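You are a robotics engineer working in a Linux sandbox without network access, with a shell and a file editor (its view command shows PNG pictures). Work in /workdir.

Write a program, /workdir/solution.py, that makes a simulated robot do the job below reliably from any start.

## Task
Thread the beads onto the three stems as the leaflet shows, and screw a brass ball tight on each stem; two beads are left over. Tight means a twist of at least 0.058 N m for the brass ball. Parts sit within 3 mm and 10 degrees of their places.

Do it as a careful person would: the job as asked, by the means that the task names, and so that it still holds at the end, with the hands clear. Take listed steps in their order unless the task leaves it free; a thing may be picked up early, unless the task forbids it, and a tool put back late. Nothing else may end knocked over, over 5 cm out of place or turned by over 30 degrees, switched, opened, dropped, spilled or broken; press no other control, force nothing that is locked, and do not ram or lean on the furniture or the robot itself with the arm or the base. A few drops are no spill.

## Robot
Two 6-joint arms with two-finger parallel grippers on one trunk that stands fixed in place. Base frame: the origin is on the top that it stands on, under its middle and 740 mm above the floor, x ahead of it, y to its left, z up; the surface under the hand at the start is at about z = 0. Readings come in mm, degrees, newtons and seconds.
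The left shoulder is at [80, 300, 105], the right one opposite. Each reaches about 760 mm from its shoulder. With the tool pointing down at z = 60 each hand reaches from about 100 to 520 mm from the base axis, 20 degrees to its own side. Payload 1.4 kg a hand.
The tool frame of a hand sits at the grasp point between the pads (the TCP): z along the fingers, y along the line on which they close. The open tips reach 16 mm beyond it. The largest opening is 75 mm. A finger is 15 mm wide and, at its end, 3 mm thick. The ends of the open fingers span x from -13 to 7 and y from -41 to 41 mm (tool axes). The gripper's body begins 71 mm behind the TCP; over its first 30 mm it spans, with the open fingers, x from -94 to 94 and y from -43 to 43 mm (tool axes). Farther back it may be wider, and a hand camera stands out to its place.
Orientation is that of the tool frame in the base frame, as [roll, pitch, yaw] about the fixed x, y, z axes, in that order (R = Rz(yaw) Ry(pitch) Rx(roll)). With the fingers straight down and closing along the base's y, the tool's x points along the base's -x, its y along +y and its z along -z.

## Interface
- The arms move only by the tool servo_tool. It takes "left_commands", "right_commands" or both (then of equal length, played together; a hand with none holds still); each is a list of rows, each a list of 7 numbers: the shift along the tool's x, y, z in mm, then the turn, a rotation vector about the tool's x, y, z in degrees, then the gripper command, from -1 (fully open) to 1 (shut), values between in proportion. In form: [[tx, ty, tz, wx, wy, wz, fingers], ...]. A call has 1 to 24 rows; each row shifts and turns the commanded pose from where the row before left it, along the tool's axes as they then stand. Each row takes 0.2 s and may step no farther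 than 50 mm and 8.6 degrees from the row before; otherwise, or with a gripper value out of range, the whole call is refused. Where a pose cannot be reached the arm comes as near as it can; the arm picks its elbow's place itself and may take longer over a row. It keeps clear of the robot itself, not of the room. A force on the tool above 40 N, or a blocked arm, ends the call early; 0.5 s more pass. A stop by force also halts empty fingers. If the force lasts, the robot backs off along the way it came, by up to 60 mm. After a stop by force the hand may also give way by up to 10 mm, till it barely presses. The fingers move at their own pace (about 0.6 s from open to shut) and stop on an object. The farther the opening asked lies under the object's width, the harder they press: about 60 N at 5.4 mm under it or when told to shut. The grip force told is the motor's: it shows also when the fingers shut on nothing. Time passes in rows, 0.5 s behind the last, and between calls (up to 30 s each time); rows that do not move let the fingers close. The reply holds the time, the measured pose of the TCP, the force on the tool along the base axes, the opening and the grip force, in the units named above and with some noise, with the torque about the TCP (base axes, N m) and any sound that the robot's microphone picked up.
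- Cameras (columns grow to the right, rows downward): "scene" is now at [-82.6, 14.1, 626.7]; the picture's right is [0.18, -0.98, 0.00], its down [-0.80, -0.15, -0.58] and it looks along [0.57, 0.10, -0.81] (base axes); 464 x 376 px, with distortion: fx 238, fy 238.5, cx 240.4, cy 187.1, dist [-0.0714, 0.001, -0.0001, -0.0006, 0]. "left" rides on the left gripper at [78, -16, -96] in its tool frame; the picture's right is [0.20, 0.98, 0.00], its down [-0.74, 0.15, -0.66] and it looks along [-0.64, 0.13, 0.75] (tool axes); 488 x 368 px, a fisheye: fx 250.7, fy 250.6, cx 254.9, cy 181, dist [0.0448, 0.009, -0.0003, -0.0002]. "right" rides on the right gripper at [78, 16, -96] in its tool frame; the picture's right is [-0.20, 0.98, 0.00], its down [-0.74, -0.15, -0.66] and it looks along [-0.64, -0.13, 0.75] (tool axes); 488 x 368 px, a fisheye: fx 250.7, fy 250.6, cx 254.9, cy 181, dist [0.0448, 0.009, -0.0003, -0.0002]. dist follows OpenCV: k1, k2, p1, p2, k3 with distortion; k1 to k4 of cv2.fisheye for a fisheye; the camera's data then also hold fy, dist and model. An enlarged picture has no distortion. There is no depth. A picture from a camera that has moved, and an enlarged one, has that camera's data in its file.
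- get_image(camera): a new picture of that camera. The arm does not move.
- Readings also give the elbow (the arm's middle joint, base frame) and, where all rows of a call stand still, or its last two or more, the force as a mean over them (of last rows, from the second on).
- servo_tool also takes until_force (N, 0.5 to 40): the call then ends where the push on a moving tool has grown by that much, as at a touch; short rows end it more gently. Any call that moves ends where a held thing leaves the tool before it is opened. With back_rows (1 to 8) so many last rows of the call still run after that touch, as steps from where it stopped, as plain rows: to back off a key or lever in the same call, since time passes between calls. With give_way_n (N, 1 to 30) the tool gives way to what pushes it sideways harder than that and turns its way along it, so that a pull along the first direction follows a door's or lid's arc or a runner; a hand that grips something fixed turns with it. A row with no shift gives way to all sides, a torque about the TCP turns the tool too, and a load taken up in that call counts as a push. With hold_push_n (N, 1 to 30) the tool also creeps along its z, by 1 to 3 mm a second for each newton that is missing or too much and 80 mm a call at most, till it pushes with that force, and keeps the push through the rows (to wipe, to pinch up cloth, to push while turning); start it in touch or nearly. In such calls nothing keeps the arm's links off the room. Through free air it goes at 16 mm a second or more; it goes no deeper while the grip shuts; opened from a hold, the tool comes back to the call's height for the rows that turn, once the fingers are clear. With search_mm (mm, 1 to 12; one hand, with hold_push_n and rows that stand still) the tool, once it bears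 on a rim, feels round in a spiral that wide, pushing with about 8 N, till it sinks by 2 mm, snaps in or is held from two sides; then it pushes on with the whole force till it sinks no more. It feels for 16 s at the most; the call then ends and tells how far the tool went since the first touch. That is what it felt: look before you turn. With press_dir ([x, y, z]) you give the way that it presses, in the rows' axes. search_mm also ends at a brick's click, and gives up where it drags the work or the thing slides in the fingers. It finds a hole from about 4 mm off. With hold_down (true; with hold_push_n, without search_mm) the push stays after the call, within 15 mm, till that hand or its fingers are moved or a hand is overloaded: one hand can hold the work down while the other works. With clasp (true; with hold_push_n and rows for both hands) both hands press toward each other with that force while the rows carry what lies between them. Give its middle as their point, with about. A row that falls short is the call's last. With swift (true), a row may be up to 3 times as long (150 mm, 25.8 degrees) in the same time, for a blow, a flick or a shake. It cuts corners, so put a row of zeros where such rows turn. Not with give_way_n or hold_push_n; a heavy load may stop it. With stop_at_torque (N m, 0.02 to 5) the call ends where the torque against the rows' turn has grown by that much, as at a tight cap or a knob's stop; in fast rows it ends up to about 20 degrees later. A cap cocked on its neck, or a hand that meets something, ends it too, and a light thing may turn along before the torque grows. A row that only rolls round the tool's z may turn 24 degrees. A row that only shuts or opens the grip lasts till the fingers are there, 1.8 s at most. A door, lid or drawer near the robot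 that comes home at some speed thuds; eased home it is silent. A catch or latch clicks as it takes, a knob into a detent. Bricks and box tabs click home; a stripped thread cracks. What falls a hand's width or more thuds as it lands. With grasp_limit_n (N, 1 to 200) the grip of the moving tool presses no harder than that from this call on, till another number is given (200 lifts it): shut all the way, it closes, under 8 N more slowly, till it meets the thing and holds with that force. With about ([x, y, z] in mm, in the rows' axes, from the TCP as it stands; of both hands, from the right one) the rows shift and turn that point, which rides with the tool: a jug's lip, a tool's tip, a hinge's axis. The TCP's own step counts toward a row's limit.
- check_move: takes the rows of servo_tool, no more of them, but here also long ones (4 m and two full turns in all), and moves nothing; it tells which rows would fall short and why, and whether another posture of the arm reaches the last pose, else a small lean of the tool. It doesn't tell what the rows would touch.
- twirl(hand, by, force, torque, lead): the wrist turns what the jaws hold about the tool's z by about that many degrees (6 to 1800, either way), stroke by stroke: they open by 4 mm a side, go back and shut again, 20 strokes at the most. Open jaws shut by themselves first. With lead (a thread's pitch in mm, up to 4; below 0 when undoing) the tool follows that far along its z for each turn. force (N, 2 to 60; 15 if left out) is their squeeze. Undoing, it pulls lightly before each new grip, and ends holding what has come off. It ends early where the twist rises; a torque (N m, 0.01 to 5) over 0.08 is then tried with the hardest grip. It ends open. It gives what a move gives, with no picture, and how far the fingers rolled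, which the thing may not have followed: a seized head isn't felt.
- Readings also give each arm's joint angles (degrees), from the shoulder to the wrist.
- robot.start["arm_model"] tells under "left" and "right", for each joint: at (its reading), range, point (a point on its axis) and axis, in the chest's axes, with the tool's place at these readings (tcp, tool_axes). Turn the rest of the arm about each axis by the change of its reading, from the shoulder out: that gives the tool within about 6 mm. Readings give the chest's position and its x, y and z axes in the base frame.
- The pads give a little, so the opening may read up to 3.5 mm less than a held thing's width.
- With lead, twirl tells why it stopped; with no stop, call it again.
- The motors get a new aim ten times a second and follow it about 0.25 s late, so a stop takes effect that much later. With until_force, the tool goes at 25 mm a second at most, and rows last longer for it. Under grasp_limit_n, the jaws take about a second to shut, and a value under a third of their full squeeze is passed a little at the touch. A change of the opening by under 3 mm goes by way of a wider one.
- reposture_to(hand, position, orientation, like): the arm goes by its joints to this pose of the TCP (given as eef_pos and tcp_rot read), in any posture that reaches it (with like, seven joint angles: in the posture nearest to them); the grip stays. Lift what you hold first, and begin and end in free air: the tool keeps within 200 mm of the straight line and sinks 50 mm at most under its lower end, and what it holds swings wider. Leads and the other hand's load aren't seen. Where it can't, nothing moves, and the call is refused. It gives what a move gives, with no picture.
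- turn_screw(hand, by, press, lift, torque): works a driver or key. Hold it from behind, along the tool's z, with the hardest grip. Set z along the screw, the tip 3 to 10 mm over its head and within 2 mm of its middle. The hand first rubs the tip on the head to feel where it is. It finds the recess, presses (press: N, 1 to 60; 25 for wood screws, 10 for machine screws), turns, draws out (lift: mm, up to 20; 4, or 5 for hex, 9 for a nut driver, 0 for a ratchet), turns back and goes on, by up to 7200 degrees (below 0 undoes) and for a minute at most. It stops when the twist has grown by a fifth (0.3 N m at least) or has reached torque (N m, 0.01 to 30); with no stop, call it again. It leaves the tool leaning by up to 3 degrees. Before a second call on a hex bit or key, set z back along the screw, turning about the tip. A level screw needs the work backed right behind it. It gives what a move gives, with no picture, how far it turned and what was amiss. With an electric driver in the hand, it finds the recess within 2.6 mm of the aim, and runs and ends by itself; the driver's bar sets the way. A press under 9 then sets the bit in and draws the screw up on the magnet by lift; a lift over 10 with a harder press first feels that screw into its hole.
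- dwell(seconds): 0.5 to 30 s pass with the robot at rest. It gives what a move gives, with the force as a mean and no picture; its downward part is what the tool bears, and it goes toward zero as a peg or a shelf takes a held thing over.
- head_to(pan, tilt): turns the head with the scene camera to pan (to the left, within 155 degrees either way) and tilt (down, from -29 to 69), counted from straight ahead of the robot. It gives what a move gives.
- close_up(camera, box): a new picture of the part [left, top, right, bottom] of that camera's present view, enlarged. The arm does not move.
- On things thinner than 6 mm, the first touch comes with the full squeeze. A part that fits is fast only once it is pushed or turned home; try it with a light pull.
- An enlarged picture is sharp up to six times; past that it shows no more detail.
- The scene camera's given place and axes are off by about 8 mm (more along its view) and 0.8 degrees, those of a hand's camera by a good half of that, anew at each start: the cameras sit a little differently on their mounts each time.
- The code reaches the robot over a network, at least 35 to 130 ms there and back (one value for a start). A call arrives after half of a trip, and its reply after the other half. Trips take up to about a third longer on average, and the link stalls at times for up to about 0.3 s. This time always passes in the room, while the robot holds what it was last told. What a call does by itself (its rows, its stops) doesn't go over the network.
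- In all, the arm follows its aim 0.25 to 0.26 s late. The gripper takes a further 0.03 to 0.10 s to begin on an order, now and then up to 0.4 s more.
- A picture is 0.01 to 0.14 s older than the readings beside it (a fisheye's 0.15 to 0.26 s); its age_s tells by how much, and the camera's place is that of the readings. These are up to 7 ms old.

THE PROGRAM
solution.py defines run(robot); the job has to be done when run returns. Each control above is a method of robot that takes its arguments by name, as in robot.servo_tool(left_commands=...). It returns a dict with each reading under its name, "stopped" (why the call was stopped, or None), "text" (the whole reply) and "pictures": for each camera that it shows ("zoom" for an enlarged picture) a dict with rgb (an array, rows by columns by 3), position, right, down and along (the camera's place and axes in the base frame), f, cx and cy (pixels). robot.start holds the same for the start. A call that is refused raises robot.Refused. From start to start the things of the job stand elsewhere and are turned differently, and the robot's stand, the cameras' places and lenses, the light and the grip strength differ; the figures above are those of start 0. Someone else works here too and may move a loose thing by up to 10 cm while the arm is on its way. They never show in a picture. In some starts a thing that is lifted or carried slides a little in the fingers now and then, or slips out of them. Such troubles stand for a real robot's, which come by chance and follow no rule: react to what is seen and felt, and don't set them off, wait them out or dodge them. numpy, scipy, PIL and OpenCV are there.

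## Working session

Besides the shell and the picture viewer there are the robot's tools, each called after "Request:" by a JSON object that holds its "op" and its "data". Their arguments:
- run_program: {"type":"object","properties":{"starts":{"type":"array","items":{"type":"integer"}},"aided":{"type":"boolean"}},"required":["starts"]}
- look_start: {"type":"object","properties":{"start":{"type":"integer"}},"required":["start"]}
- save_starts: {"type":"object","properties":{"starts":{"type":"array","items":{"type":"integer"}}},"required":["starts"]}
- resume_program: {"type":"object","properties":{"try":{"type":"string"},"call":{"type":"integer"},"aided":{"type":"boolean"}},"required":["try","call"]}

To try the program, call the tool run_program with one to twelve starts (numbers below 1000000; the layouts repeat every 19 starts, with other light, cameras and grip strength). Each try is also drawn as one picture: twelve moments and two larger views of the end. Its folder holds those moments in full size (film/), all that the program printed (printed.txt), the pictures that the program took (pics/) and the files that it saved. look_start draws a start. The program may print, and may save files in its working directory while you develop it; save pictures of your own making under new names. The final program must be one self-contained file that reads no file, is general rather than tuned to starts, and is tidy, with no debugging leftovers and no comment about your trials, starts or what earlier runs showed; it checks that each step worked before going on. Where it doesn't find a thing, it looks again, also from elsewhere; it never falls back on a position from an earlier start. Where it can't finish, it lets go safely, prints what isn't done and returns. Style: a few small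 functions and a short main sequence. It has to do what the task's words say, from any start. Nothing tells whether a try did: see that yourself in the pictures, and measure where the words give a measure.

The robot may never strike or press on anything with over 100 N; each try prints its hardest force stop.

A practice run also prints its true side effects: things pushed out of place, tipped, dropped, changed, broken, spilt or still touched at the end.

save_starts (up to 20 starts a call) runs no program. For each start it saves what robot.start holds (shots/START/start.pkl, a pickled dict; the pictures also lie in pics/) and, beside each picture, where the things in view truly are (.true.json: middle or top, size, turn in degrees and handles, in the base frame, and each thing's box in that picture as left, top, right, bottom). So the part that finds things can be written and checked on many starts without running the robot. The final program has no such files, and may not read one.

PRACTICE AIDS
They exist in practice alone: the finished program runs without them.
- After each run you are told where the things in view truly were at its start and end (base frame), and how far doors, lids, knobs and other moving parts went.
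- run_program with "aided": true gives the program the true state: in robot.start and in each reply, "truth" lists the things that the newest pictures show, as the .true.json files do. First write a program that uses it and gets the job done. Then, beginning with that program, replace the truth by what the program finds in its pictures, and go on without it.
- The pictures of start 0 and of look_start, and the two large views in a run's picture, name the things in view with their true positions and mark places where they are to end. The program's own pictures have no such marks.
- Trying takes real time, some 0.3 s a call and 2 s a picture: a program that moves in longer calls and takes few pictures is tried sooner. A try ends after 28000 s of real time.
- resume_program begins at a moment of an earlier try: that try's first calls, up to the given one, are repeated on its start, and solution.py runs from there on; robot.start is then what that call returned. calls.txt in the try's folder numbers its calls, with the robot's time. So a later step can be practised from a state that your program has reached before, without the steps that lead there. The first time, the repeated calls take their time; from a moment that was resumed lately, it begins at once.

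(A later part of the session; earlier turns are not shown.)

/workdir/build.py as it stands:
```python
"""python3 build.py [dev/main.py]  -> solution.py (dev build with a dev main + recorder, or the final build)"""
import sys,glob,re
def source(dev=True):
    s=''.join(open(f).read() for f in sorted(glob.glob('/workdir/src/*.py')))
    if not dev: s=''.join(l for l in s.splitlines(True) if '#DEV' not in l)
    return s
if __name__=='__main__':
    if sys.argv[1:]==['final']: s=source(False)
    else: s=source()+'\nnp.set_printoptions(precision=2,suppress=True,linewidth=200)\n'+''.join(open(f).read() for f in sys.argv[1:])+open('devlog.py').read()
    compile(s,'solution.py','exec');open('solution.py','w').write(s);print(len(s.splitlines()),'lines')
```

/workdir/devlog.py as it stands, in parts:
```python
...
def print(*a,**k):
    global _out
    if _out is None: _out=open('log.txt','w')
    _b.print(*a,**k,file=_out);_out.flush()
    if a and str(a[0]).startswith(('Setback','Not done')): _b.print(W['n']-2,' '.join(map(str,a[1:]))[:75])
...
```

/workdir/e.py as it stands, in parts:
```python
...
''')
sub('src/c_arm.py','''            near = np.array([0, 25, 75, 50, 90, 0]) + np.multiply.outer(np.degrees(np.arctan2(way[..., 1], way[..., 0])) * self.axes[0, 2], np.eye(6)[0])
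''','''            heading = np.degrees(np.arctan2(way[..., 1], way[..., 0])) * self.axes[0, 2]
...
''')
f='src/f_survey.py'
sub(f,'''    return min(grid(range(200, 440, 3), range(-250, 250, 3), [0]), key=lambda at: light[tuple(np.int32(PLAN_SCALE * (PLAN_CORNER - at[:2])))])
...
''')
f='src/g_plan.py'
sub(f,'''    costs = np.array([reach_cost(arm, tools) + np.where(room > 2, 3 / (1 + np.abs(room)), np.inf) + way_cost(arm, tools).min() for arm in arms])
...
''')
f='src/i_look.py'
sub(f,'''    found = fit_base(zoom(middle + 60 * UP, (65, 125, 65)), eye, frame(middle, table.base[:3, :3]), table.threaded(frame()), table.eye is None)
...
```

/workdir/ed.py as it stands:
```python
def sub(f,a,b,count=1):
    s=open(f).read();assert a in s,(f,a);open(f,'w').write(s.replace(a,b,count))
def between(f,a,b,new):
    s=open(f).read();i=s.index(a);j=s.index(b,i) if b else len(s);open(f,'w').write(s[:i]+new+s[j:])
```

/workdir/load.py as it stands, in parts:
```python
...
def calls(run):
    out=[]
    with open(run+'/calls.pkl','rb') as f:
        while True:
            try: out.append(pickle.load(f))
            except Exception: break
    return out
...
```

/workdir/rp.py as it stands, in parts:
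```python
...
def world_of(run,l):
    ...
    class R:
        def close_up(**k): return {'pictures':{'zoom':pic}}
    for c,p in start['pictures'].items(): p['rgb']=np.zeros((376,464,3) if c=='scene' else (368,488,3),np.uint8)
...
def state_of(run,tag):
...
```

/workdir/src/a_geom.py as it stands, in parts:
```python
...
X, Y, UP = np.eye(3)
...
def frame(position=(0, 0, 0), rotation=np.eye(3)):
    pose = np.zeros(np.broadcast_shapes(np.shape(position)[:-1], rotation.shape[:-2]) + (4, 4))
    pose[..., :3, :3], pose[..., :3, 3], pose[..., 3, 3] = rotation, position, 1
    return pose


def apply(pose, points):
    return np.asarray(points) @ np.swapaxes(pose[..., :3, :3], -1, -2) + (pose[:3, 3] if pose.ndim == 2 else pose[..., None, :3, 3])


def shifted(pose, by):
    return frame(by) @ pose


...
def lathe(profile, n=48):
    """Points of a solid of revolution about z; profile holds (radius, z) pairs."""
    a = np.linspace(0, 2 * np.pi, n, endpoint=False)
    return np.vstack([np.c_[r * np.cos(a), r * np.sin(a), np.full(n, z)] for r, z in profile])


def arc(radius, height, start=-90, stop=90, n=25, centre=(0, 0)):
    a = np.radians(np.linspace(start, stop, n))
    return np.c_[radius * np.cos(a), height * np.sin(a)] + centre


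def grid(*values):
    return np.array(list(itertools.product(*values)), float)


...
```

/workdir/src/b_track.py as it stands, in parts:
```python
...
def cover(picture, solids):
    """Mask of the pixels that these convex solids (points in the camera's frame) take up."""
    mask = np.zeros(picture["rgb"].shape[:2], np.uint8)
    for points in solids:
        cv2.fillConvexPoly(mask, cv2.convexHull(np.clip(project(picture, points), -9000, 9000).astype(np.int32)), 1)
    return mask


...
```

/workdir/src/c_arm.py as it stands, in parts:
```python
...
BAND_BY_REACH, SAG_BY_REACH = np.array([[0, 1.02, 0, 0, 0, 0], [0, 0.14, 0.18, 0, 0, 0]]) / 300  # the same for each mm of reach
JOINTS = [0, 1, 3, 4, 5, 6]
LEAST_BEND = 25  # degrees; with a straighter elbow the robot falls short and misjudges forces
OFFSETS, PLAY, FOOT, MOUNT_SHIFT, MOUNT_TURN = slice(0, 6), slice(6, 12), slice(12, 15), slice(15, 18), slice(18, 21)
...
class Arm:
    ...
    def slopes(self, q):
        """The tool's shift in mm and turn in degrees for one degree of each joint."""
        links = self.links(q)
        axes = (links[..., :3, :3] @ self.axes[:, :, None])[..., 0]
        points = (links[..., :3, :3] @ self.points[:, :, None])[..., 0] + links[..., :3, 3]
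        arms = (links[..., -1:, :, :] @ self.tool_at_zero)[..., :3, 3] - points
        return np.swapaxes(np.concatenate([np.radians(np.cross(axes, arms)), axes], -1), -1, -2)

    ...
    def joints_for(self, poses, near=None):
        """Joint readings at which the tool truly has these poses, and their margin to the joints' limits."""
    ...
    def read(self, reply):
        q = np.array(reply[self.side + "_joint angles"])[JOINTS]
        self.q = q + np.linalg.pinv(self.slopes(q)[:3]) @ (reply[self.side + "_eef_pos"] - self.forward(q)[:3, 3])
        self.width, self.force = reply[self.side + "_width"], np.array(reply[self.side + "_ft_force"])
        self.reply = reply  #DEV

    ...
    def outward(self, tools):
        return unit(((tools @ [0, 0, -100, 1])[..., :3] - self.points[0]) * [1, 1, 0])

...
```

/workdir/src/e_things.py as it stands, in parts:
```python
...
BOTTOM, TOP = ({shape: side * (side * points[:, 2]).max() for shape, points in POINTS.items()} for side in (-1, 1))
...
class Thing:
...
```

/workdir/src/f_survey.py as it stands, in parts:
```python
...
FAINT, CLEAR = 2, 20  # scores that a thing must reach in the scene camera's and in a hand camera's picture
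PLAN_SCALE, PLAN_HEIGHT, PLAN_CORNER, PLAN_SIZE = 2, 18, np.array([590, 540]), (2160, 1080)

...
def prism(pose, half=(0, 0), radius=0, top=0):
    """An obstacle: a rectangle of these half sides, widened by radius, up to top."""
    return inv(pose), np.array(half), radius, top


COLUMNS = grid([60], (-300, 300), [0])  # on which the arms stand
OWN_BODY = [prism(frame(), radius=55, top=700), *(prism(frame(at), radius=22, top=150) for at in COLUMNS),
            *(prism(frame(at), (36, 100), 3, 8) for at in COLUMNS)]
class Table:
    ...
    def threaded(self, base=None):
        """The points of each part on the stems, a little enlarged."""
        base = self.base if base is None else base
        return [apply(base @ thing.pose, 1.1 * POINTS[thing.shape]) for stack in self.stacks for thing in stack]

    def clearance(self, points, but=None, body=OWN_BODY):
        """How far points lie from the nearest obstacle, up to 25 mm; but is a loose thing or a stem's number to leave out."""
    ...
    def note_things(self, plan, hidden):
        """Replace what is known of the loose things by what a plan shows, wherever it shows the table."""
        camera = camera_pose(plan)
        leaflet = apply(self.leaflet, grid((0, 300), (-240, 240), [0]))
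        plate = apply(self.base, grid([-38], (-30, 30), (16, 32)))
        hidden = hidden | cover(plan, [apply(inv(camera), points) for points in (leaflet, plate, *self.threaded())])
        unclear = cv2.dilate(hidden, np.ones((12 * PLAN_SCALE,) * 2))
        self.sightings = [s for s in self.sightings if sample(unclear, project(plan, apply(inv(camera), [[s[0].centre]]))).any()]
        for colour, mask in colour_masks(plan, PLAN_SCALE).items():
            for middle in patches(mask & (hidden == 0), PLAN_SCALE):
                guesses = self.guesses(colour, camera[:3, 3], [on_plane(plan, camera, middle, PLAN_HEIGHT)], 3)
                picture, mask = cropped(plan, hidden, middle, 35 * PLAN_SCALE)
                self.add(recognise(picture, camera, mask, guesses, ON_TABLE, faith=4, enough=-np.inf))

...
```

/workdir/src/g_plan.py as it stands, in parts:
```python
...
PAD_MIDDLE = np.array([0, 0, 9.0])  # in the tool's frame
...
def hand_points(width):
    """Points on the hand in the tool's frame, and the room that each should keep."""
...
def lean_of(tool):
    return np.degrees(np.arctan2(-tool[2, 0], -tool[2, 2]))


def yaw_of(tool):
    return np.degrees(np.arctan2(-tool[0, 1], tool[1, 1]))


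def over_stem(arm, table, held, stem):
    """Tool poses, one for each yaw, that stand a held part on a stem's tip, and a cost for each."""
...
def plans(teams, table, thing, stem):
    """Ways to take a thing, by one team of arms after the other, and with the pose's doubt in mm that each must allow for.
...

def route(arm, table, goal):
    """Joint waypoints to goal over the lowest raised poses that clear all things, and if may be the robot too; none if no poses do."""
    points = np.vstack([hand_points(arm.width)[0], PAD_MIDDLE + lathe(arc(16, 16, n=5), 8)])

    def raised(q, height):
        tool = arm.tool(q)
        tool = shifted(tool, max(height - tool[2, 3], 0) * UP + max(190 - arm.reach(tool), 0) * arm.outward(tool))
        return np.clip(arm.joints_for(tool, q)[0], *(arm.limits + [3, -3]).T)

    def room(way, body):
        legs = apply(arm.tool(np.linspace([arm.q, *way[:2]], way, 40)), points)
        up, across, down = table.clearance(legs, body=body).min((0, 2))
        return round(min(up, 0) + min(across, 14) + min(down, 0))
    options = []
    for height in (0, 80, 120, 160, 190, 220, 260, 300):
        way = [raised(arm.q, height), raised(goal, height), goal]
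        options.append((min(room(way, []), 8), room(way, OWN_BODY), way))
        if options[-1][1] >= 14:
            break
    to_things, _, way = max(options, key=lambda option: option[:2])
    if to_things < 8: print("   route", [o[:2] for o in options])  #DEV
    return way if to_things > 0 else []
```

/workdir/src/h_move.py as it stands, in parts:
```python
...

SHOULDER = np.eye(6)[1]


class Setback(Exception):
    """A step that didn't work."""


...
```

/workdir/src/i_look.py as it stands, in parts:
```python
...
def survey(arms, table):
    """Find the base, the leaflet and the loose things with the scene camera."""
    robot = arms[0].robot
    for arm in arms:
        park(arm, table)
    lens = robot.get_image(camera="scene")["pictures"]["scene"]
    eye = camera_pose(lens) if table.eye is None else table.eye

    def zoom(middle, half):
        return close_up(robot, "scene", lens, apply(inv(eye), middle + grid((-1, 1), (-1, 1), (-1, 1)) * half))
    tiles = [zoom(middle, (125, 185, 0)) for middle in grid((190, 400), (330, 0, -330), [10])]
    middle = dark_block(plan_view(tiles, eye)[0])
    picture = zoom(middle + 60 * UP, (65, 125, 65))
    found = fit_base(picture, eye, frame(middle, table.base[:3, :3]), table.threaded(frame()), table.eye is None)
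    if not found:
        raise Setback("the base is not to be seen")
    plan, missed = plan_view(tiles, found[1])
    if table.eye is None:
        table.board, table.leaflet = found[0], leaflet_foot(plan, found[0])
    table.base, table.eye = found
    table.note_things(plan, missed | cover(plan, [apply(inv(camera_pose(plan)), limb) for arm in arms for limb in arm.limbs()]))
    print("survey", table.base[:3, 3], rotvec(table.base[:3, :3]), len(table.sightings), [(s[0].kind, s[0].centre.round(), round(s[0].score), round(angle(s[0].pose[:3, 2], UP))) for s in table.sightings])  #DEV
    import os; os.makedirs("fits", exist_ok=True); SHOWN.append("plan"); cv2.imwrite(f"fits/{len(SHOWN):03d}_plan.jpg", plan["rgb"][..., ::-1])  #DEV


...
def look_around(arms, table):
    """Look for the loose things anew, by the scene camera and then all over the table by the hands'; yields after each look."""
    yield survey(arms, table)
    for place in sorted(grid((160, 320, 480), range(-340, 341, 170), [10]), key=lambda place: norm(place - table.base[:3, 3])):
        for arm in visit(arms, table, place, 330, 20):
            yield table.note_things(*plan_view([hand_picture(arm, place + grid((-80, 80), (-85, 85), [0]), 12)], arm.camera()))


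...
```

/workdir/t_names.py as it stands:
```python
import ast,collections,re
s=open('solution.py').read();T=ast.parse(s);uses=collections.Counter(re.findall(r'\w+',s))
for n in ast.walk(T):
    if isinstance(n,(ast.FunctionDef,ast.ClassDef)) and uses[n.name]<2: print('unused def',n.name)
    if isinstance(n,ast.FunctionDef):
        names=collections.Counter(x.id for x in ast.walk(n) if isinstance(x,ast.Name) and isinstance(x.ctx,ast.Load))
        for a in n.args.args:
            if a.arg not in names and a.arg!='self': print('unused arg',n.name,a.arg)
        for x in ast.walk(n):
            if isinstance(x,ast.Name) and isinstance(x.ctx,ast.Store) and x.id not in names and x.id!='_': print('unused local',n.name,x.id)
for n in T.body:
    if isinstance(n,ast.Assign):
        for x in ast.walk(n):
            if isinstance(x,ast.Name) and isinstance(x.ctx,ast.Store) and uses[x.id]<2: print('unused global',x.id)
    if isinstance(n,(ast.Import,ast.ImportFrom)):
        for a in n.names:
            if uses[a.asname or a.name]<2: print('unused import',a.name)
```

```bash
cd /workdir && cp -r src src_bak8 && grep -c "route" runs/032_*/log.txt && python3 - <<'E'
from ed import *
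sub('src/g_plan.py','''        tool = arm.tool(q)
        tool = shifted(tool, max(height - tool[2, 3], 0) * UP + max(190 - arm.reach(tool), 0) * arm.outward(tool))
        return np.clip(arm.joints_for(tool, q)[0], *(arm.limits + [3, -3]).T)
''','''        tool = arm.tool(q)
        rise, reach = max(height - tool[2, 3], 0), arm.reach(tool)
        high, margin = arm.joints_for(shifted(tool, rise * UP + max(190 - reach, 0) * arm.outward(tool)), q)
        if margin < 3 and reach > 400:  # far out, only the shoulder gives the height
            high = q + rise / arm.slopes(q)[2, 1] * SHOULDER
        return np.clip(high, *(arm.limits + [3, -3]).T)
''')
sub('src/h_move.py','''SHOULDER = np.eye(6)[1]


class Setback''','''class Setback''')
sub('src/c_arm.py','''JOINTS = [0, 1, 3, 4, 5, 6]
''','''JOINTS, SHOULDER = [0, 1, 3, 4, 5, 6], np.eye(6)[1]
''')
E
sed -n 1,12p src/h_move.py
cat > t_route2.py <<'E'
exec(open('rp.py').read())
import io
new=route
ns=dict(globals());s=open('src_bak8/g_plan.py').read();exec(s[s.index('def route'):],ns);old=ns['route']
rng=np.random.default_rng(0)
for run,tag in (('032_start221','6_0'),('032_start221','18_0'),('032_start210','12_0'),('032_start224','8_0'),('032_start213','16_0')):
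    run='runs/'+run;arms,t=state_of(run,tag);C=calls(run);res=[]
    for a in arms:
        Q=np.array([np.array(c[3][a.side+'_joint angles'])[JOINTS] for c in C if c[1]=='close_up' and 0] or [np.array(C[i-1][3][a.side+'_joint angles'])[JOINTS] for i,c in enumerate(C) if i>60 and c[1]=='close_up' and isinstance(C[i-1][3],dict) and a.side+'_joint angles' in C[i-1][3]])
        a.width=30;pts=np.vstack([hand_points(a.width)[0], PAD_MIDDLE + lathe(arc(16, 16, n=5), 8)])
        Q=Q[t.clearance(apply(a.tool(Q),pts)).min(1)>3];far=Q[a.reach(a.tool(Q))>400]
        if not len(far): continue
        for k in range(25):
            a.q,g=far[rng.integers(len(far))],Q[rng.integers(len(Q))]
            if k%2: a.q,g=g,a.q
            r=[]
            for f in (old,new):
                with contextlib.redirect_stdout(io.StringIO()): w=f(a,t,g)
                r.append((round(t.clearance(apply(a.tool(np.linspace([a.q,*w[:2]],w,40)),pts)).min((0,2))[1]),round(np.abs(np.diff([a.q,*w],axis=0)).max(1).sum())) if w else (-1,0))
            res.append(r)
    res=np.array(res);print(run,tag,len(res),'low old/new',(res[:,:,0]<14).sum(0),'none',(res[:,:,0]<0).sum(0),'len',res[:,:,1].mean(0),[tuple(r[:,0]) for r in res if r[:,0].min()<14])
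E
export OMP_NUM_THREADS=1 OPENBLAS_NUM_THREADS=1; python3 -c "
exec(open('rp.py').read())
C=calls('runs/032_start221');print(C[258][:3],C[260][:2])"; time python3 t_route2.py
```

```text
runs/032_start209/log.txt:4
runs/032_start210/log.txt:0
runs/032_start211/log.txt:0
runs/032_start213/log.txt:1
runs/032_start215/log.txt:0
runs/032_start216/log.txt:0
runs/032_start217/log.txt:0
runs/032_start218/log.txt:0
runs/032_start221/log.txt:4
runs/032_start224/log.txt:0
runs/032_start225/log.txt:0
runs/032_start226/log.txt:0


# ---------------------------------------------------------------- moves

class Setback(Exception):
    """A step that didn't work."""


def move(arm, waypoints, pace=40, rest=6):
    stopped = arm.follow(waypoints, pace, rest)
    if not stopped and not within(arm.forward(arm.q), arm.forward(waypoints[-1]), 20 if rest else 35, 12):
        stopped = "the arm fell short of its aim"
(258, 'close_up', {'camera': 'right', 'box': [218, 12, 273, 66]}) (260, 'servo_tool')
runs/032_start221 6_0 50 low old/new [10  0] none [2 0] len [106.1  104.22] [(np.int64(13), np.int64(21)), (np.int64(13), np.int64(21)), (np.int64(2), np.int64(23)), (np.int64(13), np.int64(21)), (np.int64(13), np.int64(21)), (np.int64(2), np.int64(25)), (np.int64(-1), np.int64(18)), (np.int64(4), np.int64(14)), (np.int64(-1), np.int64(25)), (np.int64(9), np.int64(14))]
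runs/032_start221 18_0 50 low old/new [9 1] none [8 0] len [ 90.54 102.16] [(np.int64(12), np.int64(13)), (np.int64(-1), np.int64(15)), (np.int64(-1), np.int64(14)), (np.int64(-1), np.int64(15)), (np.int64(-1), np.int64(17)), (np.int64(-1), np.int64(15)), (np.int64(-1), np.int64(15)), (np.int64(-1), np.int64(15)), (np.int64(-1), np.int64(15))]
runs/032_start210 12_0 50 low old/new [0 0] none [0 0] len [116.96 112.6 ] []Traceback (most recent call last):
  File "/workdir/t_route2.py", line 21, in <module>
    res=np.array(res);print(run,tag,len(res),'low old/new',(res[:,:,0]<14).sum(0),'none',(res[:,:,0]<0).sum(0),'len',res[:,:,1].mean(0),[tuple(r[:,0]) for r in res if r[:,0].min()<14])
                                                            ~~~^^^^^^^
IndexError: too many indices for array: array is 1-dimensional, but 3 were indexed

real	0m36.113s
user	0m32.755s
sys	0m3.029s
```

```bash
cd /workdir && python3 - <<'E'
from ed import *
sub('src/f_survey.py','np.array([590, 540]), (2160, 1080)','np.array([590, 540]), (2160, 1240)')
sub('src/f_survey.py','''        hidden = hidden | cover(plan, [apply(inv(camera), points) for points in (leaflet, plate, *self.threaded())])
''','''        trunk = lathe([(TRUNK, 0), (TRUNK, 30)])
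        hidden = hidden | cover(plan, [apply(inv(camera), points) for points in (leaflet, plate, trunk, *self.threaded())])
''')
sub('src/f_survey.py','''COLUMNS = grid([60], (-300, 300), [0])  # on which the arms stand
OWN_BODY = [prism(frame(), radius=55, top=700),''','''TRUNK, COLUMNS = 55, grid([60], (-300, 300), [0])  # the trunk's radius, and where the arms stand
OWN_BODY = [prism(frame(), radius=TRUNK, top=700),''')
sub('src/i_look.py','grid((190, 400), (330, 0, -330), [10])','grid((190, 400, -20), (330, 0, -330), [10])')
sub('src/i_look.py','grid((160, 320, 480), range(-340, 341, 170), [10])','grid((40, 190, 340, 490), range(-340, 341, 170), [10])')
E
cat > t_near.py <<'E'
exec(open('rp.py').read())
arms,t=state_of('runs/032_start215','0_1')
for kind in (('orange','disc'),('yellow','barrel'),('white','cube')):
  print(kind)
  for x in (100,70,48,25,5):
    row=[]
    for y in (0,40,75,103,140,180,215,420,470):
        th=Thing(kind,frame([x,y,-BOTTOM[kind[1]]]),50);z=t.clearance(np.array([[x,y,5.]]))[0]
        if t.clearance(np.array([[x,y,5.]])+lathe([(12,0)],8)).min()<0: row.append('   in body    ');continue
        t.sightings.append([th]);w=next(plans([arms],t,th,0),None);t.sightings.pop()
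        row.append(f"{w[0].arm.side[0]}{w[1]}({yaw_of(w[0].tool):4.0f},{lean_of(w[0].tool):3.0f}) {'S' if over_stem(w[0].arm,t,w[0].held,0)[1].min()<np.inf else '-'}" if w else '     none     ')
    print(x,row)
E
export OMP_NUM_THREADS=1 OPENBLAS_NUM_THREADS=1; time python3 t_near.py
```

```text
('orange', 'disc')
100 ['l7(-170, 35) S', 'l7(-120, 40) S', 'l7( -70, 15) S', 'l7( -20, 15) S', '   in body    ', 'l7( -40, 15) S', '   in body    ', 'l7(  20, 15) S', 'l7(  10, 15) S']
70 ['     none     ', 'l2(-150, 40) S', 'l7(-120, 35) S', 'l7( -60, 15) S', 'l7( -20, 15) S', 'l7(-120, 20) S', '   in body    ', 'l7( 120, 20) S', 'l7(  20, 15) S']
48 ['   in body    ', '   in body    ', 'l2(-130, 35) S', 'l7( -40, 30) S', 'l7( -30, 15) S', 'l7( -60, 20) S', '   in body    ', 'l7(  60, 20) S', 'l7(  30, 15) S']
25 ['   in body    ', '   in body    ', 'l2(-100, 40) S', 'l7( -90, 35) S', 'l7( -30, 15) S', 'l7( -70, 15) S', '   in body    ', 'l7(  70, 15) S', 'l7(  30, 15) S']
5 ['   in body    ', '   in body    ', '     none     ', 'l7( -80, 35) S', 'l7( -40, 15) S', 'l7( -70, 15) S', 'l7( 160, 15) S', 'l7(  70, 15) S', 'l7(  40, 15) S']
('yellow', 'barrel')
100 ['l7(-170, 35) S', 'l7(-150, 30) S', 'l7( -70, 20) S', 'l7( -30, 20) S', '   in body    ', 'l7( -30, 20) S', '   in body    ', 'l7(  20, 20) S', 'l7(  20, 25) S']
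70 ['     none     ', 'l2(-140, 40) S', 'l7(-120, 35) S', 'l7( -40, 25) S', 'l7( -30, 20) S', 'l7( -50, 20) S', '   in body    ', 'l7(  50, 20) S', 'l7(  30, 25) S']
48 ['   in body    ', '   in body    ', 'l7(-140, 40) S', 'l7( -40, 25) S', 'l7( -40, 20) S', 'l7( -60, 20) S', '   in body    ', 'l7(  60, 20) S', 'l7(  40, 20) S']
25 ['   in body    ', '   in body    ', 'l2(-110, 40) S', 'l7(-100, 30) S', 'l7( -50, 20) S', 'l7( -60, 20) S', '   in body    ', 'l7(  60, 20) S', 'l7(  40, 25) S']
5 ['   in body    ', '   in body    ', 'l2(-100, 40) S', 'l7( -80, 35) S', 'l7( -50, 25) S', 'l7( -60, 20) S', 'l7( -30, 20) S', 'l7(  60, 20) S', 'l7(  50, 25) S']
('white', 'cube')
100 ['r7(-180, 35) S', 'l2(-180, 30) S', 'l7( -90, 30) S', 'l7( -90, 20) S', '   in body    ', 'l7(  -0, 20) S', '   in body    ', 'l7(  -0, 30) S', 'l7(  -0, 20) S']
70 ['l2(  -0,-40) -', '     none     ', 'l2( -90, 35) S', 'l7( -90, 30) S', 'l7(  -0, 20) S', 'l7(  -0, 20) S', '   in body    ', 'l7(  -0, 20) S', 'l7(  -0, 20) S']
48 ['   in body    ', '   in body    ', 'l2( -90, 40) S', 'l7( -90, 35) S', 'l7(  -0, 20) S', 'l7(  -0, 20) S', '   in body    ', 'l7(  -0, 20) S', 'l7(  90, 20) S']
25 ['   in body    ', '   in body    ', 'l2( -90, 40) S', 'l7( -90, 35) S', 'l7(-180, 25) S', 'l7(-180, 20) S', '   in body    ', 'l7(-180, 20) S', 'l7(  90, 20) S']
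5 ['   in body    ', '   in body    ', 'l2( -90, 40) S', 'l7( -90, 35) S', 'l7( -90, 20) S', 'l7(-180, 20) S', 'r7(  90, 30) S', 'l7(-180, 20) S', 'l7(  90, 20) S']
real	7m42.137s
user	7m38.897s
sys	0m0.352s
```

```bash
cd /workdir && python3 build.py final && python3 t_names.py; grep -n "DEV\|DEBUG\|print(" solution.py; awk 'length>140' solution.py | wc -l; cp solution.py final_v1.py; rm -rf src_bak9; cp -r src src_bak9; df -h /workdir | tail -1
```

```text
1624 lines
unused arg tighten again
unused arg stand_clear again
unused def run
1603:            print("Setback:", why)
1624:        print("Not done: the", *kind, "is not", "tight on" if step is tighten else "on", "the", ("left", "middle", "right")[stem], "stem")
0
/dev/vda        252G  6.1G   76G   8% /
```

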